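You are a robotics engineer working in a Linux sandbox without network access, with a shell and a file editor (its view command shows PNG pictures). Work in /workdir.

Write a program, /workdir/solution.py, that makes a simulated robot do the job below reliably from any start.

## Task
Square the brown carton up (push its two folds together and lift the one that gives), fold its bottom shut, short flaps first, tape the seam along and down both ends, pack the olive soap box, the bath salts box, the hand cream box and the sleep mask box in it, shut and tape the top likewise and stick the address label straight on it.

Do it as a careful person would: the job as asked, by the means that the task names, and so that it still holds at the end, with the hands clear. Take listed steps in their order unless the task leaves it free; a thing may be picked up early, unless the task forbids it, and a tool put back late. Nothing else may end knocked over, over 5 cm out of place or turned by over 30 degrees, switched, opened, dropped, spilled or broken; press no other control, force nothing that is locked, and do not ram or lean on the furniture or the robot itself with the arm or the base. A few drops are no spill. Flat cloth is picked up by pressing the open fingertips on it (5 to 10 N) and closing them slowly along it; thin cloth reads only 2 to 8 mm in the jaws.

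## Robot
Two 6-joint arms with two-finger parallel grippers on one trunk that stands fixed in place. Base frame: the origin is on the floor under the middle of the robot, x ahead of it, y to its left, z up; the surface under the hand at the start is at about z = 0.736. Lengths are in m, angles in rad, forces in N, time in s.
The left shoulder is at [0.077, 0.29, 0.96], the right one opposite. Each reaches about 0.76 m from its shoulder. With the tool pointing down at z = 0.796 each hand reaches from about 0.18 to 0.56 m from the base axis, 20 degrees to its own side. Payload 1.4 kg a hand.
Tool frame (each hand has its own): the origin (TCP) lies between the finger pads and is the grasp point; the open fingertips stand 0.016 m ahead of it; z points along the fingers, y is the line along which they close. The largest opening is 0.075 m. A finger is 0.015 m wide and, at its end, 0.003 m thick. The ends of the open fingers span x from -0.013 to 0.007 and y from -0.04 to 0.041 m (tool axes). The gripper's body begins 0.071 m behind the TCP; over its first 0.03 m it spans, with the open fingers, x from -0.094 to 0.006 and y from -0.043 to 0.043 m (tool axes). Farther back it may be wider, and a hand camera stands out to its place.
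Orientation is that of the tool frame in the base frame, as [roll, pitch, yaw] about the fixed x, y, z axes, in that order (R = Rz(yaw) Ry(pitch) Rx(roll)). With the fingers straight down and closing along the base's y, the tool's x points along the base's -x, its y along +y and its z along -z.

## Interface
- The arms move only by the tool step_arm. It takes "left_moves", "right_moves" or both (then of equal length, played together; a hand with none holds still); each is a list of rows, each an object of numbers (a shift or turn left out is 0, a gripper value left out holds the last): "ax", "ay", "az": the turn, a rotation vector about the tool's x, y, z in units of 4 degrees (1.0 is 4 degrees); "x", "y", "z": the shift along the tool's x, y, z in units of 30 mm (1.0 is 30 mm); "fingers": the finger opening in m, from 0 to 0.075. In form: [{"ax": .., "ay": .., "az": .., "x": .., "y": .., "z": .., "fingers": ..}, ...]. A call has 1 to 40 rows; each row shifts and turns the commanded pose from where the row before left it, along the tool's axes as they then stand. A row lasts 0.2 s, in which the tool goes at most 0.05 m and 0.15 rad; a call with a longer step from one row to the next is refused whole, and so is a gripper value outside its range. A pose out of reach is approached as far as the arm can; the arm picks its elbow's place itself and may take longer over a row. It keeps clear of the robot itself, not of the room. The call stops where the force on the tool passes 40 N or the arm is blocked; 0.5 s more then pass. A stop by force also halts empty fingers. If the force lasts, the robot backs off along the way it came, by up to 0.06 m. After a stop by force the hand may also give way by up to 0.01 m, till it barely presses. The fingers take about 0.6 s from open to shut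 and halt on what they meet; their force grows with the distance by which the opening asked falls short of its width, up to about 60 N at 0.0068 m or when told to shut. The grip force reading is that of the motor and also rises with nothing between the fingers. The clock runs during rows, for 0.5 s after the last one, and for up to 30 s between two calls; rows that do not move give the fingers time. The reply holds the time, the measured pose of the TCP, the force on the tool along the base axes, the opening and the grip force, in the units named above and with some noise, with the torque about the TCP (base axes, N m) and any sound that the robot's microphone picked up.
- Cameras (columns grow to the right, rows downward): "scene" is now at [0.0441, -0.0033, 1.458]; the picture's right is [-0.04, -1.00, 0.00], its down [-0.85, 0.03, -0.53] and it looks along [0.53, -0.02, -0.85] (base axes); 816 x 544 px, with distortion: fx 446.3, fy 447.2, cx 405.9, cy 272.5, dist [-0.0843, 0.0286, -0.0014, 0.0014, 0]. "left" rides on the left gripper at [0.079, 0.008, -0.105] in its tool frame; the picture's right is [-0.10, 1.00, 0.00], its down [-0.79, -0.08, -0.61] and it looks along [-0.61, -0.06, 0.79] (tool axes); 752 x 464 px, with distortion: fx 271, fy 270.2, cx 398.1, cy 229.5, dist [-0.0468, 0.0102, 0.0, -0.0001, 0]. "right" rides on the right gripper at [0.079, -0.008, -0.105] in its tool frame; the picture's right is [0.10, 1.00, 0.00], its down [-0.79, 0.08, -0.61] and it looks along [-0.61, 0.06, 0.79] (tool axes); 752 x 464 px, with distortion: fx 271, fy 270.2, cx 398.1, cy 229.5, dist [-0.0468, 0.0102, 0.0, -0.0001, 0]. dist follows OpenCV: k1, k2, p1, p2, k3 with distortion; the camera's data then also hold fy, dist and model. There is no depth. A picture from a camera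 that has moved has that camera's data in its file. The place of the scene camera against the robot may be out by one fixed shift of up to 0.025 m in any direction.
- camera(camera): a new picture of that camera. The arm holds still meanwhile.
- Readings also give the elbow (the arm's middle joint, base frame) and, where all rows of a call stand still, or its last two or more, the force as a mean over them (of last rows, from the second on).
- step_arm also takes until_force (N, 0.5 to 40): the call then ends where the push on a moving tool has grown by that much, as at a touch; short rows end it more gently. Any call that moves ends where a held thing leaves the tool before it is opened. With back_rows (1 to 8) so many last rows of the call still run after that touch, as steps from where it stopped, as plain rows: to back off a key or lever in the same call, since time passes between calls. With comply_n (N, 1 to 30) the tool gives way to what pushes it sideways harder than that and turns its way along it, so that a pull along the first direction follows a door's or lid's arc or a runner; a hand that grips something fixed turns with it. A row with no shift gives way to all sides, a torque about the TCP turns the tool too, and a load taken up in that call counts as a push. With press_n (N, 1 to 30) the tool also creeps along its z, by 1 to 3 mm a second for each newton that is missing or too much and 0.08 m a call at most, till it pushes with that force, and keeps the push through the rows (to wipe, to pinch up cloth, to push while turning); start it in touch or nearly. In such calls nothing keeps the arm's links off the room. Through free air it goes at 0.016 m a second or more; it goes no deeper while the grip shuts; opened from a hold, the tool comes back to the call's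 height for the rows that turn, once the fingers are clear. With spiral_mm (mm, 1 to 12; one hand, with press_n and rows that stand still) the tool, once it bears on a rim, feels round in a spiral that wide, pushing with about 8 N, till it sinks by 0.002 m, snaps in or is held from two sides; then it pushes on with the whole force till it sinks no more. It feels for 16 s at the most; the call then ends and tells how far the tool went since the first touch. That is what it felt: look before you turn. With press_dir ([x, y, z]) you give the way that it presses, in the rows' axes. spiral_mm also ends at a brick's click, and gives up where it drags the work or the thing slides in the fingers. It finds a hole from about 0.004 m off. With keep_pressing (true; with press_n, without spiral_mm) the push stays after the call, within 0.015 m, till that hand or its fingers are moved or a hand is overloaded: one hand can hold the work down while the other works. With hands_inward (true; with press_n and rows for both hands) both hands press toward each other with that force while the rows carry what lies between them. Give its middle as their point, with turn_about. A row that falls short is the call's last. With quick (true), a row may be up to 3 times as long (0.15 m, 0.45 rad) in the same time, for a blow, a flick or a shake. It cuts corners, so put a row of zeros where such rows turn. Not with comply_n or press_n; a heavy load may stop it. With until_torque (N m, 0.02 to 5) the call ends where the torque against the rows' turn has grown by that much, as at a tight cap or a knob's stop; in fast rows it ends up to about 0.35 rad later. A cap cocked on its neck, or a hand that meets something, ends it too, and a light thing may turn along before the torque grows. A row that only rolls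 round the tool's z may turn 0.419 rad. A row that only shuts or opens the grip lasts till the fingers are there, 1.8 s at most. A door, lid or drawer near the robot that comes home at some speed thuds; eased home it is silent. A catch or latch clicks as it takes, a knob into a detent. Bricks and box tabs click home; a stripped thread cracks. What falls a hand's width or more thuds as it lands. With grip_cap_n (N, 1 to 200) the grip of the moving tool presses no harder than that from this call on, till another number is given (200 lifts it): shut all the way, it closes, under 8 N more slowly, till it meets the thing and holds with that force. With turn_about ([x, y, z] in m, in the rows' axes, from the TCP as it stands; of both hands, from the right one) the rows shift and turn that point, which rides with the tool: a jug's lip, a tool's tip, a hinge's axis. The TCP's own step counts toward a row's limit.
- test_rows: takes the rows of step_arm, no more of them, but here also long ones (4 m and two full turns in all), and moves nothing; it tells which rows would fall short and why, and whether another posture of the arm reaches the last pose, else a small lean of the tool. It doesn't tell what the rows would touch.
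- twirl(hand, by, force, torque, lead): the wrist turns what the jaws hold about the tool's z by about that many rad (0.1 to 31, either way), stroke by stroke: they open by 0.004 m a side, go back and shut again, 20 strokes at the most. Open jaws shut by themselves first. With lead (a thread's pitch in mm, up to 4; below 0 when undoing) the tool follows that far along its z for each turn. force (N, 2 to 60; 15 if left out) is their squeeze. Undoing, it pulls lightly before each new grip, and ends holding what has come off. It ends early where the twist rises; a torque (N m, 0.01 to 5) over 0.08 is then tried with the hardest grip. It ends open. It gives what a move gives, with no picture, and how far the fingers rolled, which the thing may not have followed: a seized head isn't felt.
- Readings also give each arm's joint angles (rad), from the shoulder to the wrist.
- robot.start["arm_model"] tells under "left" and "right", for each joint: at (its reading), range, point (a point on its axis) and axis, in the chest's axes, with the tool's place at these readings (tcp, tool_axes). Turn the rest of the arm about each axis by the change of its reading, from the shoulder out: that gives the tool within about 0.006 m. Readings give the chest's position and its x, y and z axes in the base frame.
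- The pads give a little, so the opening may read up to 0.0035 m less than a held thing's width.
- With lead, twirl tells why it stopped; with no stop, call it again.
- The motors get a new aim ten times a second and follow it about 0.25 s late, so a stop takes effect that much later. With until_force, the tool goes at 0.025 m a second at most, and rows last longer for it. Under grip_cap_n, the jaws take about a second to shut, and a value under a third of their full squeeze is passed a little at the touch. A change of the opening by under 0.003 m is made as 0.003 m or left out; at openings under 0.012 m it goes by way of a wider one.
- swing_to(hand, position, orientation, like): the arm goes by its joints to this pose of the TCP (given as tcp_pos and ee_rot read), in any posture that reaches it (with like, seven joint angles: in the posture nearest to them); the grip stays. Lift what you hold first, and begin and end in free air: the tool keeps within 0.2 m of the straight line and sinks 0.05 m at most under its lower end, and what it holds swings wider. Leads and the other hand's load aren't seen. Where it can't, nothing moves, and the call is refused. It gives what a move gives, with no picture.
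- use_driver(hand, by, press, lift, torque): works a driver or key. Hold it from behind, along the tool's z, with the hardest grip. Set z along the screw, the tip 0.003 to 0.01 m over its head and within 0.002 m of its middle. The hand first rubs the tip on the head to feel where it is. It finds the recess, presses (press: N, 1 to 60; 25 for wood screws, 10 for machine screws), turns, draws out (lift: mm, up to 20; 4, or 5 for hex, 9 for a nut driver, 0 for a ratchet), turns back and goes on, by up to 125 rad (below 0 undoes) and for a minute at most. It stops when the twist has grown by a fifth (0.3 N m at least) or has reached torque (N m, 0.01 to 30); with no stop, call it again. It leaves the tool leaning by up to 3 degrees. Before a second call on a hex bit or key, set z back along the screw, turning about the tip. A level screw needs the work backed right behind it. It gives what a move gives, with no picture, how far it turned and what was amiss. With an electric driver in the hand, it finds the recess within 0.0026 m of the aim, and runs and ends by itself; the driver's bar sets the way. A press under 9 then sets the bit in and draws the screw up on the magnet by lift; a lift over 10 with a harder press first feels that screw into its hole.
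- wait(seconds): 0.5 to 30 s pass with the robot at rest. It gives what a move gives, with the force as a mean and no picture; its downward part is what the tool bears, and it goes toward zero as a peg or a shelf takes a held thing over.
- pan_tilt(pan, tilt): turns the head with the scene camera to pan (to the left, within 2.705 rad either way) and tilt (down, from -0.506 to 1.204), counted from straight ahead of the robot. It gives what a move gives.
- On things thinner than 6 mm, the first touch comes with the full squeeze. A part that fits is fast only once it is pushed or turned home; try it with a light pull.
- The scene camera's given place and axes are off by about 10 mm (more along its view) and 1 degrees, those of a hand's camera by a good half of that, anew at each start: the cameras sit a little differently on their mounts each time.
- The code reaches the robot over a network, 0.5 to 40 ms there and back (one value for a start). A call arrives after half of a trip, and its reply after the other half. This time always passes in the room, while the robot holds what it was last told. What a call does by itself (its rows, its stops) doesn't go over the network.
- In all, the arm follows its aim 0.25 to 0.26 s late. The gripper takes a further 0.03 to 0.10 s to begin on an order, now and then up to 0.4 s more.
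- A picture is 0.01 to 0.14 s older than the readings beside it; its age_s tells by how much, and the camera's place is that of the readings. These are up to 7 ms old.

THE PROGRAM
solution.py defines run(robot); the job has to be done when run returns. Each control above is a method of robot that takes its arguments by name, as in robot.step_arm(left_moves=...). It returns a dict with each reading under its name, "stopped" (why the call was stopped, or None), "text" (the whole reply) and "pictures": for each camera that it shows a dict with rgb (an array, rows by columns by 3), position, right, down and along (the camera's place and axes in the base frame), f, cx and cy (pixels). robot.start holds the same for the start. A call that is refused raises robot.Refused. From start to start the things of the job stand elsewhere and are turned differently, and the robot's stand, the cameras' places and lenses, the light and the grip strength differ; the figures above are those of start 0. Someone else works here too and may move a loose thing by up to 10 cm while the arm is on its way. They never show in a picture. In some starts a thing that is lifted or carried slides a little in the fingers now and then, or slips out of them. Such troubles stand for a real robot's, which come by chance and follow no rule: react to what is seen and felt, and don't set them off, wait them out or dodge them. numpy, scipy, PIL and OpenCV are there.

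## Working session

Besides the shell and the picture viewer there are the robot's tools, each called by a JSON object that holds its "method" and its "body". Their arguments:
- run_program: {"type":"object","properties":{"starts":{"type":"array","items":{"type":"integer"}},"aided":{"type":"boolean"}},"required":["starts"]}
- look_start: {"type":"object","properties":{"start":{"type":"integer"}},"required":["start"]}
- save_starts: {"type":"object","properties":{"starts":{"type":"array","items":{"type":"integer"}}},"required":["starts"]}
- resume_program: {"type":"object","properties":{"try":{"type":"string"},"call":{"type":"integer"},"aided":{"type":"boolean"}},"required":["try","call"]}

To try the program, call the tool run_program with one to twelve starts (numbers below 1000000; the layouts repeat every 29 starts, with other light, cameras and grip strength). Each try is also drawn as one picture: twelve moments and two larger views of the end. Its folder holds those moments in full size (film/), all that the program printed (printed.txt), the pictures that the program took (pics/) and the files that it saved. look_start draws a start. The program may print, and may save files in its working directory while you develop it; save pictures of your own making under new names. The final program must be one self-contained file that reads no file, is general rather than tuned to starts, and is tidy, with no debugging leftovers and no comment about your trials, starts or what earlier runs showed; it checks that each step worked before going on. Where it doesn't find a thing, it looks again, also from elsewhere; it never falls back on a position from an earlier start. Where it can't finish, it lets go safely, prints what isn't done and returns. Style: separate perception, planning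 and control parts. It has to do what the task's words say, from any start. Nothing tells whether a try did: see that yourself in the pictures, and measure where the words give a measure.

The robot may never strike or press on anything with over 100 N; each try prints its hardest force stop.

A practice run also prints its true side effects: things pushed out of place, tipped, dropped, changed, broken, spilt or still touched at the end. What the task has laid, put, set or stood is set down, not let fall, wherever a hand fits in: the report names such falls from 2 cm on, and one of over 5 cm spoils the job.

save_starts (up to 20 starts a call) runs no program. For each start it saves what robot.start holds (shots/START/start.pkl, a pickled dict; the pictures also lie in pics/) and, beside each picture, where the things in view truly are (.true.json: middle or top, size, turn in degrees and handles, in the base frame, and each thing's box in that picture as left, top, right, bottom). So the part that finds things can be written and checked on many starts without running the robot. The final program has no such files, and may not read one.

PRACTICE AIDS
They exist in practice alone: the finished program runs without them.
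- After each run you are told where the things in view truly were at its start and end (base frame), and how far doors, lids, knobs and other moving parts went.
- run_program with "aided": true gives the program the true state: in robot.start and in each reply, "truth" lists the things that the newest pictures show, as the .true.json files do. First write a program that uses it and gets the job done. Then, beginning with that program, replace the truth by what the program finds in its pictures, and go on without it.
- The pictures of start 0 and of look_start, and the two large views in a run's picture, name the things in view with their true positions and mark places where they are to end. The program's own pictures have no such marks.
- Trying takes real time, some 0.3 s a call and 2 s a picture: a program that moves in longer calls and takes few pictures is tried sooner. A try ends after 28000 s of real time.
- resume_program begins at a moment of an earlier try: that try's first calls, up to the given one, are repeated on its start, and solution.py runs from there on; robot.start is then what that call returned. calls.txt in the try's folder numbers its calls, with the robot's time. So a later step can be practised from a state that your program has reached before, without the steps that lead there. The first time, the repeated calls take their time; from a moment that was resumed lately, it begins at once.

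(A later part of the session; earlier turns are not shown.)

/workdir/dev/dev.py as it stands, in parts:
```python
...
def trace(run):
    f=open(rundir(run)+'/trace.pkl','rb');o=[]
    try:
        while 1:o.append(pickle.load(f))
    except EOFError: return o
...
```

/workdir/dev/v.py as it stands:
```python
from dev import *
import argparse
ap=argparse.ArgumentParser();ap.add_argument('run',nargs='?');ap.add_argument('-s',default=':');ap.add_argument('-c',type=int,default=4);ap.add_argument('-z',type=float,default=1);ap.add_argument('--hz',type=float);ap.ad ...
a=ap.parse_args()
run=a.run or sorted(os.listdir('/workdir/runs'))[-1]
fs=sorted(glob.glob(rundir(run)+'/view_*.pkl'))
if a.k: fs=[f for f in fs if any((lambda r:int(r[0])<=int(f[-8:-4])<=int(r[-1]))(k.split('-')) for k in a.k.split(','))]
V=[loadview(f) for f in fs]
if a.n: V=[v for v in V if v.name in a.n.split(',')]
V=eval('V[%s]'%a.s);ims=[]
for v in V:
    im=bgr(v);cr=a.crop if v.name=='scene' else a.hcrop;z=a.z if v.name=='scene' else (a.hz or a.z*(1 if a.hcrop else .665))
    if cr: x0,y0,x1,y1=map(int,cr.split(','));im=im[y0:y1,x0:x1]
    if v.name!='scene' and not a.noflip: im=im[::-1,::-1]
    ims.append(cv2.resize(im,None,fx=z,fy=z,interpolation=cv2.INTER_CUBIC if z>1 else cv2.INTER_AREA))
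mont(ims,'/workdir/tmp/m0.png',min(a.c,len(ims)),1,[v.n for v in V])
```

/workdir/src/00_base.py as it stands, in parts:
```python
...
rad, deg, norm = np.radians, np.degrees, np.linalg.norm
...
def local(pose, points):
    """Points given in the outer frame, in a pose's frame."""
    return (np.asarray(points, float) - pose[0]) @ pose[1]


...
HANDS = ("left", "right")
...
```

```bash
cd /workdir && cat src/70_perform.py && cat src/10_control.py
```

```text
# ======================================================================================
# Control: performing a planned manoeuvre
# ======================================================================================

def go(rig, table, boxes, hand, goal, fingers=None, margins=(0.025, 0.008)):
    """Bring an arm to some joint angles, round the things."""
    fingers = {} if fingers is None or abs(fingers - rig.width(hand)) < 0.002 else {hand: fingers}
    space, start = Space(rig, table, boxes, **fingers), rig.arm[hand].joints(rig.aim[hand])
    if fingers or np.abs(goal - start).max() > 0.001:
        way = next(filter(None, (space.route(hand, start, goal, margin) for margin in margins)), None)
        if way is None:
            raise Unfinished("the %s arm has no free way" % hand)
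        rig.trim[hand] = np.zeros(6)
        rig.sweep(fingers, **{hand: way})


class Performance(Actor):
    """Plays a planned manoeuvre on the robot, and plans the rest anew after each look."""

    def __init__(self, rig, senses, plan):
        super().__init__(plan.chosen)
        self.rig, self.senses, self.plan = rig, senses, plan

    def see(self, sense, expected, *details):
        self.plan.seen.append(getattr(self.senses, sense)(expected, *details))
        if self.plan.ease() < TIGHT:
            self.plan.improve()
        if self.plan.ease(with_following=False) < -ROOMY:
            raise Unfinished("the work has moved out of reach")
        return self.plan.seen[-1]

    def go(self, hand, pose, fingers=None):
        go(self.rig, self.plan.space.table, self.plan.space.things + self.work, hand, self.rig.arm[hand].joints(pose), fingers)

    def travel(self, fingers=None, **poses):
        """Bring the hands through free air to poses, one after the other."""
        for hand, pose in poses.items():
            self.go(hand, pose, fingers)
        self.rig.settle(*poses)

    def rest(self, *hands):
        for hand in hands:
            self.go(hand, WATCH[hand], 0.0)

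    def move(self, step, fingers=None, hold=0, steer=(), settle=(), within=0.035, **ways):
        """Move in straight lines, by `step` a row. Then the hands in `steer` or `settle` make up for their lag."""
        self.rig.move(step, fingers, hold, **ways)
        for hand in ways:
            if self.rig.width(hand) < self.rig.load[hand].least:
                raise Unfinished("the %s hand has lost its hold" % hand)
            if norm(self.rig.lag(hand)) > within:
                raise Unfinished("the %s hand has slipped or is caught" % hand)
        self.rig.settle(*settle)
        for hand in steer:
            self.rig.steer(hand)

    def seat(self, hand):
        """If the wrist has come down on a flap, it gets by when it leans back; a box that has slid down slides back in a light grip."""
        rig, aim, short = self.rig, self.rig.aim[hand], self.rig.lag(hand)[2]
        if short > 0.012:
            leaning = swung(aim, aim[0], 0.07 * cross(level(aim[0] - rig.arm[hand].shoulder), UP))
            rig.move(0.01, **{hand: [above(aim, short + 0.012), above(leaning, short + 0.012), leaning, aim]})
        if rig.lag(hand)[2] > 0.012:
            for most in (3, GENTLE):
                rig.grip(most, **{hand: 0.0})
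        rig.steer(hand)

    def withdraw(self, hand, way):
        """Move up along the part of a way that lies above the hand."""
        self.rig.move(0.015, **{hand: [pose for pose in way[:-1] if pose[0][2] > self.rig.pose(hand)[0][2]] + way[-1:]})

    def grip(self, **openings):
        self.rig.grip(**openings)

    def take(self, hand, thickness, load=Load(), most=200):
        """Shut a hand on something that thick."""
        self.rig.grip(most, **{hand: 0.0})
        least = max(0.4 * thickness, thickness - 0.012, EMPTY)
        if not least < self.rig.width(hand) < 1.2 * thickness + 0.005:
            self.release(hand, 0.025)
            raise Unfinished("the %s hand has missed its grip" % hand)
        self.rig.load[hand] = load._replace(source=self.rig.load[hand].source or self.rig.aim[hand][:2], least=max(least / 2, EMPTY))

    def bear(self, hand, load):
        """Say what a shut hand holds."""
        self.rig.load[hand] = load._replace(source=load.source or self.rig.load[hand].source, least=self.rig.load[hand].least)

    def release(self, hand, by):
        """Open a hand by so much. If its load props it up, it first stops pushing, so that it does not spring down."""
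        rig = self.rig
        rig.load[hand], rig.trim[hand] = Load(), rig.trim[hand] * (rig.load[hand].weight < 2)
        if rig.lag(hand)[2] > 0.01:
            rig.aim[hand], rig.trim[hand] = rig.pose(hand), np.zeros(6)
            rig.move(hold=2, **{hand: rig.aim[hand]})
        rig.grip(**{hand: rig.width(hand) + by})

    def recover(self, manoeuvre, hand, pose):
        plan = best_plan(Space(self.rig, self.plan.space.table, self.plan.space.things), [partial(manoeuvre, hand=hand, pose=pose, work=self.work)])
        with suppress(Unfinished):
            plan.manoeuvre(Performance(self.rig, self.senses, plan))

    def let_go(self):
        """After a trouble: put back what is carried, and lift the hands off the work. Only the label stays in the fingers."""
        rig = self.rig
        with suppress(Unfinished):
            rig.relax()
        for hand, load in sorted(rig.load.items(), key=lambda item: item[1].weight):
            if load.weight:
                self.recover(back_off, hand, rig.aim[hand])
                self.recover(put_back, hand, load.source)
            with suppress(Unfinished):
                if rig.width(hand) > BOARD / 3:
                    self.release(hand, 0.025)
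            if apart(rig.aim[hand], WATCH[hand])[0] > 0.05:
                self.recover(back_off, hand, rig.aim[hand])


# ======================================================================================
# Control: moving the arms and taking pictures
# ======================================================================================

class View:
    """A picture with its camera."""

    def __init__(self, name, picture, q, give, widths):
        self.name, self.q, self.give, self.widths, self.rgb = name, q, give, widths, picture["rgb"]
        self.told = (np.array(picture["position"], float),
                     Rotation.from_matrix(np.column_stack([picture[k] for k in ("right", "down", "along")])).as_matrix())
        self.pose, self.hands, self.balls = self.told, {}, {}
        self.focal = vec(picture["f"], picture.get("fy", picture["f"]))
        self.centre = vec(picture["cx"], picture["cy"])
        self.dist = np.array(picture.get("dist", np.zeros(5)), float)

    def _distortion(self, x, y):
        k1, k2, p1, p2, k3 = self.dist
        r = np.minimum(x * x + y * y, 4.0)
        return 1 + r * (k1 + r * (k2 + r * k3)), 2 * p1 * x * y + p2 * (r + 2 * x * x), p1 * (r + 2 * y * y) + 2 * p2 * x * y

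    def project(self, points, pose=None):
        P = local(pose or self.pose, points)
        depth = np.maximum(P[..., 2], 1e-3)
        x, y = P[..., 0] / depth, P[..., 1] / depth
        gain, dx, dy = self._distortion(x, y)
        return np.stack([x * gain + dx, y * gain + dy], -1) * self.focal + self.centre

    def rays(self, pixels):
        xd, yd = np.moveaxis((np.asarray(pixels, float) - self.centre) / self.focal, -1, 0)
        x, y = xd, yd
        for _ in range(10):
            gain, dx, dy = self._distortion(x, y)
            x, y = (xd - dx) / gain, (yd - dy) / gain
        return np.stack([x, y, np.ones_like(x)], -1) @ self.pose[1].T


class Rig:
    """The robot, moved in true poses: makes up for the readings' errors, friction, loads and pushes."""

    ROW_SHIFT, ROW_TURN = 0.044, 0.135

    def __init__(self, robot):
        self.robot, self.reading = robot, robot.start
        self.arm = {hand: TrueArm(hand) for hand in HANDS}
        self.mount = {name: np.zeros(6) for name in HANDS + ("scene",)}
        self.home = {hand: self.read_joints(hand) for hand in HANDS}
        self.sent = {hand: self.read_pose(hand) for hand in HANDS}
        self.aim = {hand: self.pose(hand) for hand in HANDS}
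        self.lead = {hand: np.zeros(6) for hand in HANDS}
        self.trim = {hand: np.zeros(6) for hand in HANDS}
        self.load = {hand: Load() for hand in HANDS}

    def call(self, name, **arguments):
        try:
            reply = getattr(self.robot, name)(**arguments)
        except self.robot.Refused as refusal:
            raise Unfinished("the robot refused: %s" % refusal) from None
        if "left_tcp_pos" in reply:
            self.reading = reply
        return reply

    def read_pose(self, hand):
        return (np.array(self.reading[hand + "_tcp_pos"]),
                Rotation.from_euler("xyz", self.reading[hand + "_ee_rot"]).as_matrix())

    def read_joints(self, hand):
        coarse = np.array(self.reading[hand + "_joint angles"])[[0, 1, 3, 4, 5, 6]]
        fine = NOMINAL[hand].joints(self.read_pose(hand))
        return fine if np.abs(fine - coarse).max() < 0.02 else coarse

    def torques(self, hand):
        """What loads the motors, from how far they are off their commands."""
        return STIFFNESS * np.clip(self.read_joints(hand) - NOMINAL[hand].joints(self.sent[hand]), -0.4, 0.4)

    def joints(self, hand):
        return self.arm[hand].from_reading(self.read_joints(hand)) + GIVE * self.torques(hand)

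    def pose(self, hand):
        return self.arm[hand].forward(self.joints(hand))

    def width(self, hand):
        return self.reading[hand + "_grip_width"]

    def where(self, hand):
        """The place of the hand's working point."""
        return place(self.pose(hand), self.load[hand].point)

    def lag(self, hand):
        """Where the working point is, less where it was aimed."""
        return self.where(hand) - place(self.aim[hand], self.load[hand].point)

    def push(self, hand):
        """The force that the working point exerts, from the motors' loads."""
        arm, q, load = self.arm[hand], self.joints(hand), self.load[hand]
        torques = -self.torques(hand) - STIFFNESS * self.lead[hand] - load.weight * arm.jacobian(q, load.centre)[2]
        trust = 1 / vec(0.4, 0.6, 0.5, 0.07, 0.07, 0.07)
        return np.linalg.lstsq(arm.jacobian(q, load.point).T * trust[:, None], torques * trust, rcond=None)[0]

    def look(self, name="scene"):
        picture = self.call("camera", camera=name)["pictures"][name]
        view = View(name, picture, {hand: self.read_joints(hand) for hand in HANDS},
                    {hand: GIVE * self.torques(hand) for hand in HANDS}, {hand: self.width(hand) for hand in HANDS})
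        self.correct(view)
        return view

    def correct(self, view, hands=HANDS):
        """Give a view the true poses of its camera and of the hands."""
        for hand in hands:
            q = self.arm[hand].from_reading(view.q[hand]) + view.give[hand]
            view.hands[hand] = self.arm[hand].forward(q)
            if hands is HANDS:
                view.balls[hand] = self.arm[hand].balls(q, view.widths[hand])
        mount = self.mount[view.name]
        view.pose = compose(view.told, (mount[:3], turn(mount[3:])))
        if view.name != "scene":
            view.pose = compose(view.hands[view.name], compose(invert(NOMINAL[view.name].forward(view.q[view.name])), view.pose))

    def turn_head(self, pan, tilt):
        self.call("pan_tilt", pan=float(pan), tilt=float(tilt))

    def wait(self, seconds):
        self.call("wait", seconds=float(seconds))

    def _commands(self, hand, poses):
        """What to command for these true poses, with the lead that overcomes each joint's friction."""
        arm = self.arm[hand]
        before, lead, commands, leads = arm.joints(self.aim[hand]), self.lead[hand], [], []
        for pose in poses:
            q = arm.joints(pose)
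            friction = vec(0.005, 0.006, 0.009, 0.009, 0.007, 0.006)
            friction[1] += 0.0011 * abs(arm.gravity_torques(q)[1])
            lead = np.clip(lead + 3.0 * (q - before), -friction, friction)
            wanted = arm.to_reading(q) + lead + self.trim[hand] + arm.strain(q, self.load[hand], push_of(pose))
            wanted[2] = max(wanted[2], 0.3)
            commands.append(NOMINAL[hand].forward(np.clip(wanted, JOINT_MIN + 0.003, JOINT_MAX - 0.003)))
            leads.append(lead)
            before = q
        return commands, leads

    def anchor(self, hand):
        """Make the robot's commanded pose known again, where the hand now is."""
        arm, q = self.arm[hand], self.joints(hand)
        q[1] -= 2.5 * min(arm.outreach(q), 0.0)
        self.aim[hand], self.lead[hand], self.trim[hand] = arm.forward(q), np.zeros(6), np.zeros(6)
        command = self._commands(hand, [self.aim[hand]])[0][0]
        try:
            self.call("swing_to", hand=hand, position=command[0].tolist(), like=self.reading[hand + "_joint angles"],
                      orientation=Rotation.from_matrix(command[1]).as_euler("xyz").tolist())
            self.sent[hand] = command
        except Unfinished:
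            self.sent[hand] = self.read_pose(hand)

    def relax(self):
        """Stop pushing on anything, and forget the loads that are gone."""
        for hand in HANDS:
            self.aim[hand], self.trim[hand] = self.pose(hand), np.zeros(6)
        self.move(hold=10, **self.aim)
        self.load = {hand: load if self.width(hand) > load.least else Load() for hand, load in self.load.items()}

    def follow(self, paths, fingers=None, hold=0, late=False, **options):
        """Play a pose per row for each hand named. The fingers go to their openings at once, or `late` on the way."""
        count = max(len(path) for path in paths.values()) + hold
        paths = {hand: list(path) + [path[-1]] * (count - len(path)) for hand, path in paths.items()}
        plans = {hand: self._commands(hand, path) for hand, path in paths.items()}
        steps = []
        for i in range(count):
            ends = {hand: (plan[0][i - 1] if i else self.sent[hand], plan[0][i]) for hand, plan in plans.items()}
            parts = int(max(np.max(np.divide(apart(*pair), (0.049, 0.147))) for pair in ends.values())) + 1
            steps += [(i, {hand: blend(*pair, (k + 1) / parts) for hand, pair in ends.items()}) for k in range(parts)]
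        for first in range(0, len(steps), 40):
            moves = {hand + "_moves": [] for hand in paths}
            for i, step in steps[first:first + 40]:
                for hand, command in step.items():
                    shift, R = compose(invert(self.sent[hand]), command)
                    row = dict(zip(("x", "y", "z", "ax", "ay", "az"), np.r_[shift / 0.03, deg(turn_of(R)) / 4].tolist()))
                    if fingers and hand in fingers and (i > count - 4 or not late):
                        row["fingers"] = float(np.clip(fingers[hand], 0.0, OPEN))
                    moves[hand + "_moves"].append(row)
                    self.sent[hand], self.aim[hand], self.lead[hand] = command, paths[hand][i], plans[hand][1][i]
            reply = self.call("step_arm", **moves, **options)
            if reply["stopped"] or "out of reach" in reply["text"]:
                grazed = "left the tool" in reply["text"] and not any(self.load[hand].source for hand in paths)
                for hand in HANDS:          # a stop changes the commands of both
                    paths.setdefault(hand, [self.aim[hand]] * count)
                    self.sent[hand] = self.read_pose(hand)
                    self.anchor(hand)
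                if grazed:
                    reached = np.argmin(np.sum([[apart(pose, self.aim[hand])[0] for pose in path] for hand, path in paths.items()], 0))
                    return self.follow({hand: path[reached:] for hand, path in paths.items()}, fingers, 0, late, **options)
                raise Unfinished("an arm was stopped: %s" % (reply["stopped"] or "out of reach"))

    def move(self, step=0.03, fingers=None, hold=0, **ways):
        """Move each hand named in straight lines through its poses, the hands in step with each other."""
        ways = {hand: way if isinstance(way, list) else [way] for hand, way in ways.items()}
        legs = max(len(way) for way in ways.values())
        ways = {hand: [self.aim[hand]] + way + [way[-1]] * (legs - len(way)) for hand, way in ways.items()}
        limit = (min(step, self.ROW_SHIFT), min(5 * step, self.ROW_TURN))
        paths = {hand: [] for hand in ways}
        for i in range(legs):
            rows = 1 + int(max(max(*np.divide(apart(way[i], way[i + 1]), limit), norm(push_of(way[i]) - push_of(way[i + 1])) / 3)
                               for way in ways.values()))
            for hand, way in ways.items():
                paths[hand] += [blend(way[i], way[i + 1], (k + 1) / rows) for k in range(rows)]
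        self.follow(paths, fingers, hold)

    def sweep(self, fingers, step=0.04, **ways):
        """Move each hand named evenly in its joints through these joint angles: for long ways through free air.

        The fingers close only at the end, when nothing is between them any more."""
        limit = (min(step, self.ROW_SHIFT), min(5 * step, self.ROW_TURN))
        paths = {}
        for hand, way in ways.items():
            arm, path = self.arm[hand], [self.aim[hand]]
            for a, b in zip([arm.joints(self.aim[hand])] + way, way):
                dense = [arm.forward(a + (b - a) * t) for t in np.linspace(0, 1, 2 + int(np.abs(b - a).max() / 0.015))]
                for pose, following in zip(dense[1:], dense[2:]):
                    if np.max(np.divide(apart(path[-1], following), limit)) > 1:
                        path.append(pose)
                path += [dense[-1]] * 2
            paths[hand] = path[1:-1]
        self.follow(paths, fingers, late=any(opening < self.width(hand) for hand, opening in fingers.items()))

    def grip(self, most=200, **openings):
        """Set the fingers' openings; they squeeze with no more than `most` N."""
        self.follow({hand: [self.aim[hand]] * (4 if most > 60 else 7) for hand in openings}, openings, grip_cap_n=most)

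    def shortfall(self, hand, pose):
        """By how much each joint is short of a pose, as far as its range goes."""
        arm = self.arm[hand]
        return arm.from_reading(np.clip(arm.to_reading(arm.joints(pose)), JOINT_MIN, JOINT_MAX)) - self.joints(hand)

    def steer(self, hand):
        """In touch: trim the commands toward the aim, across the way that the hand pushes."""
        aim, push = self.aim[hand], push_of(self.aim[hand])
        wanted = shifted(aim, push * (self.lag(hand) @ push) / max(push @ push, 1e-9))
        self.trim[hand] = np.clip(self.trim[hand] + 0.7 * self.shortfall(hand, wanted), -0.25, 0.25)

    def settle(self, *hands, rounds=2, within=0.0015):
        """In free air: trim the commands until the hands are where they are aimed."""
        for _ in range(rounds):
            off = [hand for hand in hands if norm(self.lag(hand)) > within or apart(self.pose(hand), self.aim[hand])[1] > 0.012]
            if not off:
                return
            for hand in off:
                if norm(self.lag(hand)) > 0.006 and self.push(hand) @ unit(self.lag(hand)) < -11:
                    raise Unfinished("the %s hand has met something" % hand)
                error = self.shortfall(hand, self.aim[hand])
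                self.trim[hand], self.lead[hand] = np.clip(self.trim[hand] + error, -0.25, 0.25), self.lead[hand] + 3 * error
            self.follow({hand: [self.aim[hand]] for hand in off})
```

```bash
cd /workdir && python3 - <<'E'
import sys;sys.path.insert(0,'/workdir/dev')
from aid import *
for t in trace('120_start1013'):
    if t['n'] in (459,460,461):
        print(t['n'],t.keys() if t['n']==459 else '')
        for k,v in t['T'].items():
            if 'box' in k: print('  ',k,np.round(v['centre'],3),v['yaw'],v.get('size'))
        p=t['pose']['right'];print(np.round(p[1],2).tolist(), t['w'], t.get('text','')[:600])
E
rm -f tmp/m0.png; python3 dev/v.py 120_start1013 -k 452-456 -c 2 
```

```text
459 dict_keys(['n', 'where', 'T', 'aim', 'pose', 'w', 'load', 'text', 't'])
   olive soap box [0.293 0.009 0.75 ] -36.0 [0.081, 0.052, 0.032]
   bath salts box [0.297 0.198 0.755] 178.0 [0.075, 0.048, 0.043]
   hand cream box [0.438 0.024 0.75 ] -84.0 [0.092, 0.037, 0.032]
   sleep mask box [0.428 0.132 0.747] 9.0 [0.081, 0.054, 0.028]
[[0.79, -0.59, 0.17], [-0.5, -0.79, -0.36], [0.35, 0.2, -0.92]] {'left': 0.0, 'right': 0.075} t: 841.8
left_tcp_pos: [0.4186, 0.2097, 1.2328]
left_ee_rot: [1.956, 0.237, 0.747]
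left_ft_force: [0.7, -0.8, 0.6]
left_moment: [0.01, 0.0, -0.04]
left_grip_width: 0.0
left_grip_force: 44.1
left_joint angles: [-0.016, -0.248, 0.0, 1.524, 0.881, 0.724, -1.777]
left_elbow: [0.015, 0.299, 1.2159]
right_tcp_pos: [0.2862, 0.0064, 0.7568]
right_ee_rot: [2.943, -0.306, -0.647]
right_ft_force: [0.1, -1.0, 3.4]
right_moment: [0.12, -0.04, 0.03]
right_grip_width: 0.075
right_grip_force: 0.1
right_joint angles: [1.15, 0.958, 0.0, 1.45, 1.005, 1.817, -1.279]
right_elbow: [0.1559, -0.0849, 1.1121]
right jo
460 
   olive soap box [0.295 0.011 0.75 ] -36.0 [0.081, 0.052, 0.032]
   bath salts box [0.297 0.198 0.755] 178.0 [0.075, 0.048, 0.043]
   hand cream box [0.438 0.024 0.75 ] -84.0 [0.092, 0.037, 0.032]
   sleep mask box [0.428 0.132 0.747] 9.0 [0.081, 0.054, 0.028]
[[0.79, -0.59, 0.18], [-0.5, -0.79, -0.36], [0.35, 0.2, -0.92]] {'left': 0.0, 'right': 0.056} t: 844.9
left_tcp_pos: [0.4186, 0.2098, 1.2328]
left_ee_rot: [1.956, 0.237, 0.747]
left_ft_force: [1.7, -0.5, 1.9]
left_mean force: [0.87, -0.26, 1.3]
left_moment: [-0.02, 0.05, 0.0]
left_grip_width: 0.0
left_grip_force: 43.7
left_joint angles: [-0.016, -0.248, 0.0, 1.524, 0.881, 0.724, -1.777]
left_elbow: [0.015, 0.299, 1.2159]
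right_tcp_pos: [0.2867, 0.0078, 0.7548]
right_ee_rot: [2.943, -0.309, -0.647]
right_ft_force: [-0.1, -1.8, 3.2]
right_mean force: [-0.85, -2.4, 2.54]
right_moment: [0.07, 0.02, 0.04]
right_grip_width: 0.056
right_grip_force: 13.3
right_joint angles: [1.152, 0.967, 0.0,
461 
   olive soap box [0.296 0.006 0.75 ] -37.0 [0.081, 0.052, 0.032]
   bath salts box [0.297 0.198 0.755] 178.0 [0.075, 0.048, 0.043]
   hand cream box [0.438 0.024 0.75 ] -84.0 [0.092, 0.037, 0.032]
   sleep mask box [0.428 0.132 0.747] 9.0 [0.081, 0.054, 0.028]
[[0.79, -0.58, 0.17], [-0.5, -0.79, -0.36], [0.35, 0.2, -0.92]] {'left': 0.0, 'right': 0.0418} t: 846.2
left_tcp_pos: [0.4186, 0.2097, 1.2328]
left_ee_rot: [1.956, 0.237, 0.747]
left_ft_force: [0.6, 0.1, -0.1]
left_moment: [-0.01, -0.01, 0.0]
left_grip_width: 0.0
left_grip_force: 42.9
left_joint angles: [-0.016, -0.248, 0.0, 1.524, 0.881, 0.724, -1.777]
left_elbow: [0.015, 0.299, 1.2159]
right_tcp_pos: [0.2975, 0.0014, 0.8059]
right_ee_rot: [2.946, -0.306, -0.644]
right_ft_force: [-0.3, -0.8, -1.1]
right_moment: [0.02, -0.03, -0.02]
right_grip_width: 0.0418
right_grip_force: 0.1
right_joint angles: [1.122, 0.85, 0.0, 1.433, 1.119, 1.826, -1.312]
right_elbow: [0.1549, -0.1031, 1.134]
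rig
```

```bash
cd /workdir && ls -d runs/1[01][0-9]_* runs/120_* | sed 's/_start.*//' | sort | uniq -c | tr '\n' ' '; cat > tmp/h8.py <<'E'
import sys,glob,os;sys.path.insert(0,'/workdir/dev')
from aid import *
rows=[]
for d in sorted(sum((glob.glob('/workdir/runs/'+g) for g in sys.argv[1:]),[])):
    run=os.path.basename(d)
    if not os.path.exists(d+'/trace.pkl'): continue
    T=trace(run)
    for i,t in enumerate(T[:-2]):
        if not t['where'].startswith('pick_box') or i==0: continue
        for h in HANDS:
            if T[i-1]['where'].startswith('pick_box') and T[i-1]['w'][h]-t['w'][h]>0.004 and T[i+1]['where'].startswith('pick_box') and 'left the tool' not in t['text']:
                p=t['pose'][h]
                bs=[(norm(np.array(v['centre'])-p[0]),k,v) for k,v in t['T'].items() if 'box' in k]
                if not bs: continue
                _,k,v=min(bs,key=lambda b:b[0])
                ask=deg(np.arcsin(p[1][2,1]));lean=deg(np.arcsin(p[1][2,0]))
                lost=next((j for j in range(1,14) if i+j<len(T) and 'left the tool' in T[i+j]['text']),0)
                rows.append((abs(ask),lean,(t['w'][h]-v['size'][1])*1000,(T[i+1]['w'][h]-v['size'][1])*1000,lost,run,t['n'],k[:8],local(p,v['centre'])*1000))
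rows.sort(key=lambda r:r[0])
for lo,hi in ((0,2),(2,5),(5,8),(8,10),(10,20)):
    R=[r for r in rows if lo<=r[0]<hi]
    print(lo,hi,len(R),'lost at once',sum(r[4]==1 for r in R),'later',sum(r[4]>1 for r in R),'dw %.1f'%np.mean([r[2] for r in R] or [0]))
for r in rows:
    if r[4] or r[0]>7: print('ask%.0f lean%.0f dw%.1f then%.1f lost%d'%r[:5],r[5],r[6],r[7],np.int32(r[8]))
E
python3 tmp/h8.py '10[4-9]_*' '11*' '120_*'
```

```text
      1 runs/100      12 runs/101       1 runs/102      12 runs/103       1 runs/104      10 runs/105       1 runs/106       1 runs/107      10 runs/108       1 runs/109      12 runs/110       1 runs/111       1 runs/112       8 runs/119      11 runs/120 0 2 243 lost at once 1 later 1 dw -0.7
2 5 93 lost at once 3 later 1 dw -0.4
5 8 36 lost at once 0 later 2 dw -0.4
8 10 15 lost at once 1 later 1 dw 1.8
10 20 29 lost at once 8 later 1 dw 1.9
ask0 lean-0 dw-0.6 then-11.1 lost1 119_start1017 408 bath sal [11  0  7]
ask1 lean-27 dw0.5 then0.5 lost2 119_start1009 426 olive so [-19   8  13]
ask2 lean-22 dw-0.8 then-0.8 lost5 120_start1022 490 sleep ma [-2  0 10]
ask2 lean-9 dw-0.5 then-35.0 lost1 119_start1009 574 hand cre [2 2 2]
ask3 lean-4 dw-0.2 then-16.4 lost1 108_start147 459 hand cre [2 1 6]
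ask4 lean20 dw-0.9 then-14.1 lost1 105_start179 618 sleep ma [-3  6  5]
ask6 lean17 dw0.5 then0.5 lost10 105_start121 425 bath sal [-4 -4  8]
ask7 lean1 dw0.9 then0.5 lost0 119_start1011 338 olive so [6 0 0]
ask7 lean-10 dw2.6 then2.6 lost2 120_start1047 395 olive so [-2 -1  8]
ask7 lean-0 dw0.3 then0.3 lost0 120_start1006 468 sleep ma [5 0 9]
ask7 lean13 dw0.5 then0.5 lost0 105_start179 517 bath sal [ 8 -2  7]
ask7 lean-4 dw2.6 then2.0 lost0 120_start1019 385 olive so [-5 -2  5]
ask7 lean13 dw0.2 then0.2 lost0 110_start152 401 bath sal [ 9 -1  9]
ask7 lean-2 dw-0.6 then-0.6 lost0 108_start143 440 hand cre [ 5 -3  5]
ask8 lean9 dw2.4 then0.3 lost0 108_start177 362 olive so [20 -5 10]
ask8 lean11 dw2.7 then2.5 lost0 110_start145 333 olive so [16  1  9]
ask8 lean16 dw1.1 then1.1 lost0 119_start1009 672 sleep ma [ 1 -4 13]
ask8 lean-34 dw-0.6 then-0.6 lost0 110_start127 430 hand cre [-11  -6  14]
ask8 lean-8 dw2.3 then0.5 lost0 108_start208 371 bath sal [-6  0 11]
ask8 lean13 dw0.5 then0.5 lost0 108_start208 397 bath sal [11  3 11]
ask9 lean-0 dw1.8 then1.8 lost0 105_start118 600 sleep ma [-16   1   6]
ask9 lean12 dw0.0 then0.0 lost0 119_start1005 392 bath sal [ 2 -3  4]
ask9 lean13 dw2.5 then-0.1 lost0 110_start182 340 olive so [17  6 11]
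ask9 lean-1 dw1.3 then1.4 lost0 119_start1017 570 sleep ma [-2  0  8]
ask9 lean-15 dw0.8 then0.4 lost0 119_start1005 331 bath sal [-9  0  9]
ask9 lean15 dw0.5 then0.5 lost0 105_start150 455 bath sal [10 -2  8]
ask9 lean14 dw1.5 then1.5 lost0 108_start208 534 sleep ma [ 8  2 15]
ask9 lean12 dw0.8 then-1.1 lost2 119_start1005 356 bath sal [ 3 -3  7]
ask9 lean-43 dw2.6 then2.6 lost0 105_start115 483 sleep ma [-21   2  24]
ask9 lean12 dw3.8 then-26.2 lost1 105_start179 359 olive so [26  5 16]
ask10 lean-27 dw3.7 then0.1 lost0 105_start150 431 bath sal [-4  0 13]
ask10 lean-19 dw1.8 then1.8 lost0 108_start126 604 sleep ma [-16   1  13]
ask10 lean-31 dw2.4 then-0.4 lost0 110_start152 363 bath sal [-8  1 13]
ask10 lean-6 dw1.8 then1.8 lost0 120_start1047 599 sleep ma [-7  0  9]
ask10 lean-1 dw1.5 then1.5 lost0 120_start1021 528 sleep ma [-10  -1   8]
ask10 lean-28 dw4.1 then1.2 lost0 105_start179 495 bath sal [-12   0  15]
ask10 lean17 dw2.0 then-8.3 lost1 120_start1020 582 sleep ma [ 0  4 12]
ask10 lean17 dw2.2 then2.2 lost0 120_start1020 612 sleep ma [ 0  5 13]
ask11 lean21 dw3.8 then-9.7 lost1 120_start1013 577 olive so [-1  0  9]
ask11 lean-7 dw3.8 then2.8 lost0 105_start179 450 olive so [0 2 8]
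ask11 lean-2 dw1.0 then1.0 lost0 108_start208 510 sleep ma [ 5  2 10]
ask11 lean-12 dw3.7 then1.0 lost0 108_start143 389 bath sal [20 -3 11]
ask11 lean20 dw3.9 then3.4 lost0 108_start143 364 olive so [ 4  1 11]
ask11 lean-2 dw-0.7 then-0.7 lost0 105_start114 443 hand cre [-5  0  5]
ask11 lean9 dw4.2 then3.3 lost0 120_start1062 366 olive so [29 -5 12]
ask11 lean-31 dw4.1 then-0.4 lost0 120_start1022 377 bath sal [-9  0 14]
ask11 lean19 dw4.0 then-8.5 lost1 120_start1013 653 olive so [ 3 -1 11]
ask11 lean19 dw4.1 then3.5 lost0 105_start114 348 olive so [ 1  0 13]
ask11 lean20 dw4.0 then-10.2 lost1 120_start1013 460 olive so [ 0 -1 10]
ask11 lean19 dw4.0 then-20.5 lost1 120_start1013 539 olive so [ 6 -1 13]
ask11 lean19 dw4.0 then-1.5 lost1 120_start1013 500 olive so [ 2 -1 12]
ask12 lean3 dw0.7 then0.7 lost0 105_start121 531 sleep ma [-10   3  11]
ask12 lean-21 dw2.8 then1.8 lost0 119_start1089 518 sleep ma [-24  -3  17]
ask12 lean2 dw1.8 then-9.0 lost1 120_start1021 490 sleep ma [-10  -1   9]
ask12 lean-41 dw-0.7 then-0.7 lost0 110_start128 711 sleep ma [-22  -4  31]
ask12 lean19 dw4.0 then-26.3 lost1 120_start1013 613 olive so [ 1 -2 11]
ask12 lean9 dw3.3 then3.3 lost0 120_start1062 341 olive so [21 -2 16]
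ask12 lean-32 dw0.1 then0.1 lost0 108_start126 554 hand cre [2 0 5]
ask12 lean-15 dw2.7 then2.4 lost0 110_start132 482 sleep ma [-22  -2  14]
ask12 lean13 dw-18.0 then-18.0 lost2 110_start145 394 olive so [ 4 -5 27]
ask12 lean-1 dw2.3 then2.5 lost0 120_start1020 557 sleep ma [-1  2  7]
ask12 lean-40 dw0.5 then0.5 lost0 112_start128 577 sleep ma [-11  -2  24]
ask12 lean9 dw2.3 then2.3 lost0 110_start151 488 sleep ma [-24  -2   3]
ask12 lean24 dw1.5 then1.5 lost0 105_start115 80 hand cre [18  3 27]
```

```bash
cd /workdir && cat src/80_job.py; cat dev/sub.py dev/mk.sh
```

```text
# ======================================================================================
# The job
# ======================================================================================

ASIDE = {"left": (vec(0.18, 0.52, 1.0), tool(55, 10)), "right": (vec(0.17, -0.55, 1.0), tool(-60, 10))}
ROUGH_TABLE_HEIGHT = 0.736
ATTEMPTS = 8
SQUEEZES = ((0.0027, 0.002, (22, 27)), (0.0033, 0.001, (22, 28)), (0.002, 0.003, (22, 28, 33)))    # how deep each hand pushes, and how hard


class Bench:
    """What is known of the things on the table, and looking for them."""

    righted = False

    def __init__(self, rig, senses):
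        self.rig, self.senses = rig, senses
        self.table = self.carton = self.gun = self.label = self.label_hold = None
        self.goods, self.packed = {}, {}

    def things(self, *but):
        if self.carton is None:
            return []
        named = {name: [box] for name, box in self.goods.items()}
        named["carton"] = [self.carton.bounds()]
        named["gun"] = within_frame(self.gun, GUN_BOXES)
        named["label"] = within_frame(self.label, [FEEDER]) + [(self.label, LABEL_HALF)]
        return [box for name, boxes in named.items() if name not in but for box in boxes]

    def space(self, *but):
        return Space(self.rig, self.table, self.things(*but))

    def rest(self):
        for hand in HANDS:
            go(self.rig, self.table, self.things("carton") + self.carton.panels(), hand, self.rig.arm[hand].joints(WATCH[hand]), 0.0)

    def tour(self, hand, *stops):
        """Views by a hand's camera from some lists of joint angles."""
        views = []
        for pending in stops:
            while pending:
                goal = pending.pop(int(np.abs(pending - self.rig.joints(hand)).sum(1).argmin()))
                with suppress(Unfinished):
                    go(self.rig, self.table, self.things(), hand, goal, margins=[0.05])
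                    views.append(self.rig.look(hand))
        go(self.rig, self.table, self.things(), hand, self.rig.arm[hand].joints(ASIDE[hand]), margins=(0.05, 0.03))
        return views

    def survey(self):
        """Look at the table with all cameras, calibrate the robot on the flat carton, and find the things."""
        rig, senses = self.rig, self.senses
        for hand in HANDS:
            rig.anchor(hand)
        rig.sweep(dict.fromkeys(HANDS, OPEN), **{hand: [rig.arm[hand].joints(ASIDE[hand])] for hand in HANDS})
        rig.turn_head(-0.2, 1.0)
        first = [Picture(rig.look(), plan_grid(0.01, ROUGH_TABLE_HEIGHT)[25:55, 50:130].reshape(-1, 3))]
        self.table = senses.table = Table(first[0], ROUGH_TABLE_HEIGHT)
        flat = found(find_flat_carton(first[0], self.table), "flat carton")
        self.table.carve(first, [(flat, FLAT_HALF + 0.008)])
        goods = [point for name in GOODS for point in spot_goods(name, first, self.table)[:1]]
        beside = {"left": np.median(goods or [flat[0] + 0.35 * Y], 0), "right": (find_gun(first, self.table) or shifted(flat, -0.3 * Y))[0]}
        views = [first[0].view]
        for hand in HANDS:
            space = Space(rig, self.table, [])
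            views += self.tour(hand, space.viewpoints(hand, flat[0], 8), space.viewpoints(hand, beside[hand], 3, (0.3, 0.4)))
        views.append(rig.look())
        flat = senses.calibrate(views, flat)
        self.table = senses.table = Table(senses.picture(views[-1]), flat[0][2])
        pictures = [senses.picture(view) for view in views]
        senses.usual = {camera: np.median([picture.base for picture in pictures if picture.view.name == camera], 0) for camera in CAMERAS}
        self.goods = {name: found(find_goods(name, pictures, self.table), name) for name in GOODS}
        self.gun = found(find_gun(pictures, self.table), "tape gun")
        self.label = found(find_label(pictures, self.table), "label")
        self.carton = lying(flat, rad(2))
        self.table.carve(pictures, self.things("carton") + within_frame(self.gun, [GUN_ROOM])
                         + [(flat, FLAT_HALF), (self.label, LABEL_HALF + 0.03 * UP)])
        self.rest()

    def find(self, name, finder, places):
        """What finder(pictures) gives; if that is nothing, the hands' cameras look at some places from elsewhere."""
        self.rest()
        pictures = self.senses.pictures()
        thing = finder(pictures)
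        for hand in HANDS:
            if thing is None:
                views = self.tour(hand, *(self.space().viewpoints(hand, point, 2, (0.28, 0.42), 0.05) for point in places))
                pictures += map(self.senses.picture, views + [self.rig.look()])
                thing = finder(pictures)
                self.rest()
        return found(thing, name)

    def find_carton(self, expected):
        self.carton, guesses = expected, [expected] + ways_to_rest(expected, self.table.height, self.righted)
        self.carton = self.find("carton", lambda pictures: find_carton(self.senses.sights(pictures), guesses, doubts_at_rest), [expected.pose[0]])

    def find_gun(self, expected):
        self.gun = expected
        self.gun = self.find("tape gun", partial(find_gun, table=self.table), [expected[0]])

    def find_box(self, name, expected):
        """Find one of the goods that is not yet packed, on the table or in the carton; if it has moved, from close by."""
        self.goods[name] = known = expected, self.goods[name][1]
        places = [expected[0], self.carton.pose[0]]

        def finder(pictures):
            close = len(pictures) > len(CAMERAS)
            box = find_goods(name, pictures, self.table, known, tumbled=close)
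            self.goods[name] = box or known
            places[0] = self.goods[name][0][0]
            return box if close or box and apart(box[0], expected)[0] < 0.012 else None

        self.goods[name] = box = self.find(name, finder, places)
        if self.carton.shut(LOWER) and (np.abs(local(self.carton.pose, box[0][0])) < (LONG / 2, SHORT / 2, 1.0)).all():
            self.packed[name] = within_frame(invert(self.carton.pose), [self.goods.pop(name)])[0]

    def find_all(self):
        """Find the things anew: any of them may have been moved."""
        self.find_carton(self.carton)
        self.find_gun(self.gun)
        for name, (pose, _) in list(self.goods.items()):
            self.find_box(name, pose)
        if not self.label_hold or fit_label(self.senses.pictures(), self.label):
            self.label, self.label_hold = self.find("label", partial(find_label, table=self.table), [self.label[0]]), None


def merit(plan, wanted):
    """0 for a plan with the room wanted, and less by what it lacks; what is to follow may have a little less."""
    return min(plan.ease(with_following=False) - wanted, 0) + min(plan.ease() - wanted + TIGHT, 0)


def both_ways(box):
    return [((box[0][0], box[0][1] @ rot_z(half)), box[1]) for half in (0, np.pi)]


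class Job(Bench):
    """The steps of the job. Each goes on from how the things are, and raises Unfinished unless it sees that it is done."""

    attempt, hints = 0, ()

    # ---- Planning and making room

    def wanted_room(self):
        return TIGHT * (0.6 + self.attempt % 2)

    def plan(self, handled, *manoeuvres, attempts=2):
        return best_plan(self.space(*handled), manoeuvres, attempts, self.wanted_room(), self.hints)

    def perform(self, plan):
        if plan.ease(with_following=False) < -TIGHT * (1 + self.attempt / 2):
            raise Unfinished("the arms have no room for it")
        plan = plan.varied(self.attempt) if self.attempt in (3, 5, 6) else plan
        do, self.hints = Performance(self.rig, self.senses, plan), plan.hints()
        try:
            return plan.manoeuvre(do)
        except Unfinished:
            do.let_go()
            raise

    def arrange(self, handled, *groups):
        """A plan from the first of some groups of manoeuvres that has room enough, for which the goods and the gun are moved if need be."""
        loose, options = tuple(name for name in ("gun", *self.goods) if name not in handled), []
        for manoeuvres, ignored in itertools.product(filter(None, groups), dict.fromkeys([(), tuple(self.goods), loose])):
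            plan = self.plan([*handled, *ignored], *manoeuvres, attempts=3 + self.attempt)
            options.append((merit(plan, self.wanted_room()) - TIGHT / 3 * len(options), plan, ignored))
            if max(option[0] for option in options) >= -TIGHT / 3 * len(options):
                break
        _, plan, ignored = max(options, key=lambda option: option[0])

        def ease_with(boxes):
            return plan.within(Space(self.rig, self.table, plan.space.things + boxes)).ease() - min(plan.ease(), TIGHT)

        for name in ignored:
            if ease_with(within_frame(self.gun, GUN_BOXES) if name == "gun" else [self.goods[name]]) < -0.001:
                (self.lay_gun_ready if name == "gun" else partial(self.lay_box_aside, name))(
                    lambda boxes: ease_with([(pose, half + 0.01) for pose, half in boxes]) > -0.001)
        return plan.within(self.space(*handled))

    def work_on_carton(self, manoeuvre, *handled, most_shifts=1):
        """Perform a manoeuvre on the carton, after shifting that to a better place if need be."""
        for shifts_left in range(most_shifts, -1, -1):
            direct = partial(manoeuvre, carton=self.carton)
            plan = self.arrange(["carton", *handled], [direct], shifts_left and shifts(self.carton, manoeuvre))
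            if plan.manoeuvre is direct:
                return self.perform(plan)
            self.find_carton(self.perform(plan))

    def work_on_gun(self, *manoeuvres):
        """Perform one of some manoeuvres on the gun, after bringing that to a better place if need be."""
        manoeuvres = [partial(manoeuvre, yaw=yaw) for yaw in (0, 180) for manoeuvre in manoeuvres]

        def plan(*ways):
            return self.plan(["gun"], *(partial(way, gun=self.gun) for way in ways), attempts=2 + self.attempt)

        for shifts_left in (2, 1, 0):
            best = direct = plan(*manoeuvres)
            for shifting in ([partial(shift_gun, yaw=yaw, following=one) for yaw in (0, 180) for one in (manoeuvres[0], manoeuvres[-1])],
                             [partial(draw_gun, yaw=yaw) for yaw in (0, 180)]):
                if shifts_left and best.ease() < -TIGHT / 2:
                    best = max(best, plan(*shifting), key=Plan.ease)
            self.find_gun(self.perform(best))
            if best is direct:
                return

    def move_gun(self, *goals):
        self.work_on_gun(*(partial(move_gun, goal=goal) for goal in goals))

    def ease_of_taking(self, gun):
        return Plan(self.space("gun", "carton"), partial(lift_gun, gun=gun)).ease()

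    def lay_gun_ready(self, harmless=lambda boxes: True):
        """Lay the gun out of the way and, if it can be, so that it can be taken for taping."""
        def places(wish):
            return self.space("gun").free_places(wish, (0.06, 0.06, 0.3), GUN_BALLS, GUN_FEET, 0.012)

        ready = (gun for gun in places((vec(0.46, -0.58, self.gun[0][2]), rot_z(rad(40))))
                 if all(self.ease_of_taking(swung(gun, gun[0], yaw * UP)) > TIGHT for yaw in (-0.08, 0.08)))
        goals = (gun for gun in itertools.chain(ready, places(self.gun)) if harmless(within_frame(gun, GUN_BOXES)))
        self.move_gun(*itertools.islice(goals, 5))

    def neighbours(self, name):
        return [box for other, box in self.goods.items() if other != name]

    def lay_box(self, name, wish, suits):
        """Lay one of the goods near a point, in a place for which suits(box) holds."""
        def takings():
            return [dict(hand=hand, name=name, box=box) for box in both_ways(self.goods[name]) for hand in self.hands_for(box[0][0])]

        def moving():
            return self.plan(["carton", *self.goods], *(partial(move_box, **taking, goal=goal, around=self.carton.panels() + self.neighbours(name))
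                                                        for pair in goals for taking in takings() for goal, _ in pair), attempts=1)

        (middle, _), half = self.goods[name]
        places = (pose for spread, margin in (((0.08, 0.08, 2.0), 0.02), ((0.08, 0.2, 2.0), 0.012), ((0.1, 0.5, 2.0), 0.01)) for pose in
                  self.space(name).free_places((vec(*wish, middle[2]), np.eye(3)), spread, filling(half, 0.012), CORNERS[::2] * half, margin))
        goals = list(itertools.islice((both_ways((pose, half)) for pose in places if any(map(suits, both_ways((pose, half))))), 4))
        plan = moving()
        if plan.ease() < 0:
            drawing = self.plan([name], *(partial(draw_box, **taking) for taking in takings()), attempts=3)
            if drawing.ease() > plan.ease():
                self.find_box(name, self.perform(drawing))
                plan = moving()
        self.find_box(name, self.perform(plan))

    def lay_box_aside(self, name, harmless):
        """Lay one of the goods out of the way, where it can easily be taken."""
        space, around = self.space("carton", *self.goods), self.carton.panels() + self.neighbours(name)
        self.lay_box(name, (0.36, 0.25), lambda box: any(
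            Plan(space, lambda do: pick_box(do, hand, name, box, box_grip(do, box[1], -30, -10, 20), around)).ease() > 0
            for hand in self.hands_for(box[0][0])) and harmless([box]))

    def hands_for(self, point):
        """The hands that reach a point on the table with ease, or else the nearer one."""
        distances = {hand: norm((point - self.rig.arm[hand].shoulder)[:2]) for hand in HANDS}
        return [hand for hand in HANDS if distances[hand] < max(0.52, min(distances.values()) + 0.03)]

    # ---- The steps

    def square_up(self):
        if not self.carton.stands() and self.carton.angle < rad(17):
            *depths, forces = SQUEEZES[self.attempt % len(SQUEEZES)]
            self.find_carton(self.work_on_carton(partial(open_up, depths=dict(zip(HANDS, depths)), forces=forces)))
            if self.carton.angle < rad(17):
                raise Unfinished("it has stayed flat")
        if not self.carton.stands():
            self.find_carton(self.work_on_carton(stand_up))
        if not self.carton.stands():
            raise Unfinished("it does not stand")

    def fold(self):
        """Fold the upper flaps so far that they can be pressed shut."""
        def folded(walls, degrees):
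            return self.carton.flaps[UPPER, list(walls)].min() > rad(degrees) and abs(self.carton.angle - SQUARE) < rad(8)

        tallest = max((2 * half[2] for _, half in self.packed.values()), default=0.0)
        deepest = min(90 + deg(np.arcsin(min((2 * SHORT_HINGE - BOARD - tallest) / FLAP, 1.0))), DEEPEST)
        for manoeuvre, walls, degrees in ((partial(tuck, deepest=deepest), [LEFT], 50), (partial(fold, deepest=deepest), range(4), 26), (crease, SIDES, 38)):
            if not folded(walls, degrees + 5 * (manoeuvre is crease and self.attempt > 0)):
                self.find_carton(self.work_on_carton(manoeuvre))
            if not folded(walls, degrees):
                raise Unfinished("the flaps have sprung back")

    def taped(self):
        shares = tape_shares(self.senses.pictures(), self.carton) if self.carton.shut(UPPER) else []
        return min((share - least for share, least in zip(shares, (0.45, 0.7, 0.7)) if share is not None), default=-1.0) >= 0

    def seal(self):
        if self.taped():
            return
        if self.ease_of_taking(self.gun) < TIGHT / 2:
            self.lay_gun_ready()
        self.fold()
        self.find_carton(self.work_on_carton(partial(tape, gun=self.gun), "gun"))
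        if not self.taped():
            raise Unfinished("the tape does not hold all the way")

    def turn_over(self):
        height, halves = self.table.height, [self.goods[name][1] for name in GOODS]
        if self.carton.stands() and self.carton.shut(UPPER):
            self.find_carton(self.work_on_carton(partial(lay_down, height=height)))
        if not self.carton.stands():
            self.righted = True
            self.find_carton(self.perform(self.plan(["carton"], *(
                partial(set_upright, carton=self.carton, height=height, following=partial(try_packing, halves=halves, hand=hand))
                for hand in HANDS), attempts=1)))
        if not (self.carton.stands() and self.carton.shut(LOWER)):
            raise Unfinished("it does not stand on its bottom")

    def pack(self, name):
        """Pack one of the goods; first the carton or the box is moved, if no hand can both take it and put it in."""
        def packing(hand, box):
            return partial(pack, carton=self.carton, hand=hand, name=name, box=box, packed=packed, loose=self.neighbours(name))

        packed, handled = list(self.packed.values()), ["carton", *self.goods]
        for moves_left in (2, 1, 0) * (name in self.goods):
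            box = self.goods[name]
            trials = [partial(try_packing, halves=[box[1]], hand=hand, packed=packed) for hand in HANDS]
            trial = self.plan(["carton"], *(partial(one, carton=self.carton) for one in trials))
            taker, enough, self.hints = trial.manoeuvre.keywords["hand"], min(trial.ease(), TIGHT) - 0.002, trial.chosen
            plan = self.plan(handled, *(packing(hand, one) for hand in self.hands_for(box[0][0]) for one in both_ways(box)), attempts=1)
            if plan.ease() > max(enough, 0) or not moves_left:
                self.packed[name] = self.perform(plan)
                del self.goods[name]
                return self.find_carton(self.carton)
            if trial.ease() > 0 or moves_left == 1:
                space = self.space(*handled)
                self.lay_box(name, (0.38, 0.2 if taker == "left" else -0.02), lambda box: taker in self.hands_for(box[0][0])
                             and Plan(space, packing(taker, box), trial.chosen).ease() > enough)
            else:
                self.find_carton(self.perform(self.plan(["carton"], *(shift for one in trials for shift in shifts(self.carton, one)))))

    def stick_label(self):
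        if not self.label_hold:
            self.label_hold = self.work_on_carton(partial(take_label, label=self.label), "label")
        if self.rig.load["left"].source:
            hold = self.work_on_carton(partial(show_label, hold=self.label_hold), most_shifts=0)
            self.work_on_carton(partial(lay_label, hold=hold), most_shifts=0)
        self.find_carton(self.carton)
        goal = compose(self.carton.pose, LABEL_SPOT)
        label = self.find("label on the carton", partial(fit_label, guess=goal, spread=(0.015, 0.015, 0.0005, 0.1)), [goal[0]])
        self.work_on_carton(partial(smooth_label, label=label), most_shifts=0)
        self.rest()
        if apart(label, goal)[1] > rad(8):
            print("The label is not straight.")

    def return_gun(self):
        self.move_gun(self.senses.gun_home)
        near(self.gun, self.senses.gun_home, "tape gun")

    def steps(self):
        return [("finding the things", self.survey), ("squaring the carton up", self.square_up),
                ("shutting and taping the bottom", self.seal), ("turning the carton over", self.turn_over),
                *(("packing the " + name, partial(self.pack, name)) for name in GOODS),
                ("shutting and taping the top", self.seal), ("sticking the label on", self.stick_label),
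                ("putting the tape gun back", self.return_gun)]

    def carry_out(self, name, step):
        """Try a step until it is done; gives whether it is."""
        for self.attempt in range(ATTEMPTS):
            try:
                if self.attempt and self.carton:
                    self.find_all()
                    if self.gun[1][2, 2] < 0:
                        self.work_on_gun(right_gun)
                step()
                return True
            except Unfinished as trouble:
                print("Trouble with %s: %s." % (name, trouble))
        return False


def run(robot):
    rig = Rig(robot)
    job = Job(rig, Senses(rig))
    undone = list(itertools.dropwhile(lambda step: job.carry_out(*step), job.steps()))
    if len(undone) > 1 and job.senses.gun_home and job.carry_out(*undone[-1]):
        undone.pop()
    print("Not done: %s." % ", ".join(name for name, _ in undone) if undone else "All done.")
def sub(f,a,b):
    import glob
    f=glob.glob('/workdir/src/%s*'%f)[0] if '/' not in f else f
    s=open(f).read();assert a in s,(f,a);open(f,'w').write(s.replace(a,b))
def between(f,a,b,new):
    import glob
    f=glob.glob('/workdir/src/%s*'%f)[0] if '/' not in f else f
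    s=open(f).read();i=s.index(a);j=s.index(b,i+1) if b else len(s);open(f,'w').write(s[:i]+new+s[j:])
#!/bin/bash
{ echo "import sys; sys.path.insert(0,'/workdir/dev')"; echo "from aid import *"; cat; cat <<'X'
def run(robot):
    try: exp(Spy(robot))
    except Unfinished as e: print("UNFINISHED",e)
    finally: robot.pan_tilt(pan=2.6,tilt=-0.5)
X
} > /workdir/solution.py
python3 /workdir/dev/lint.py
```

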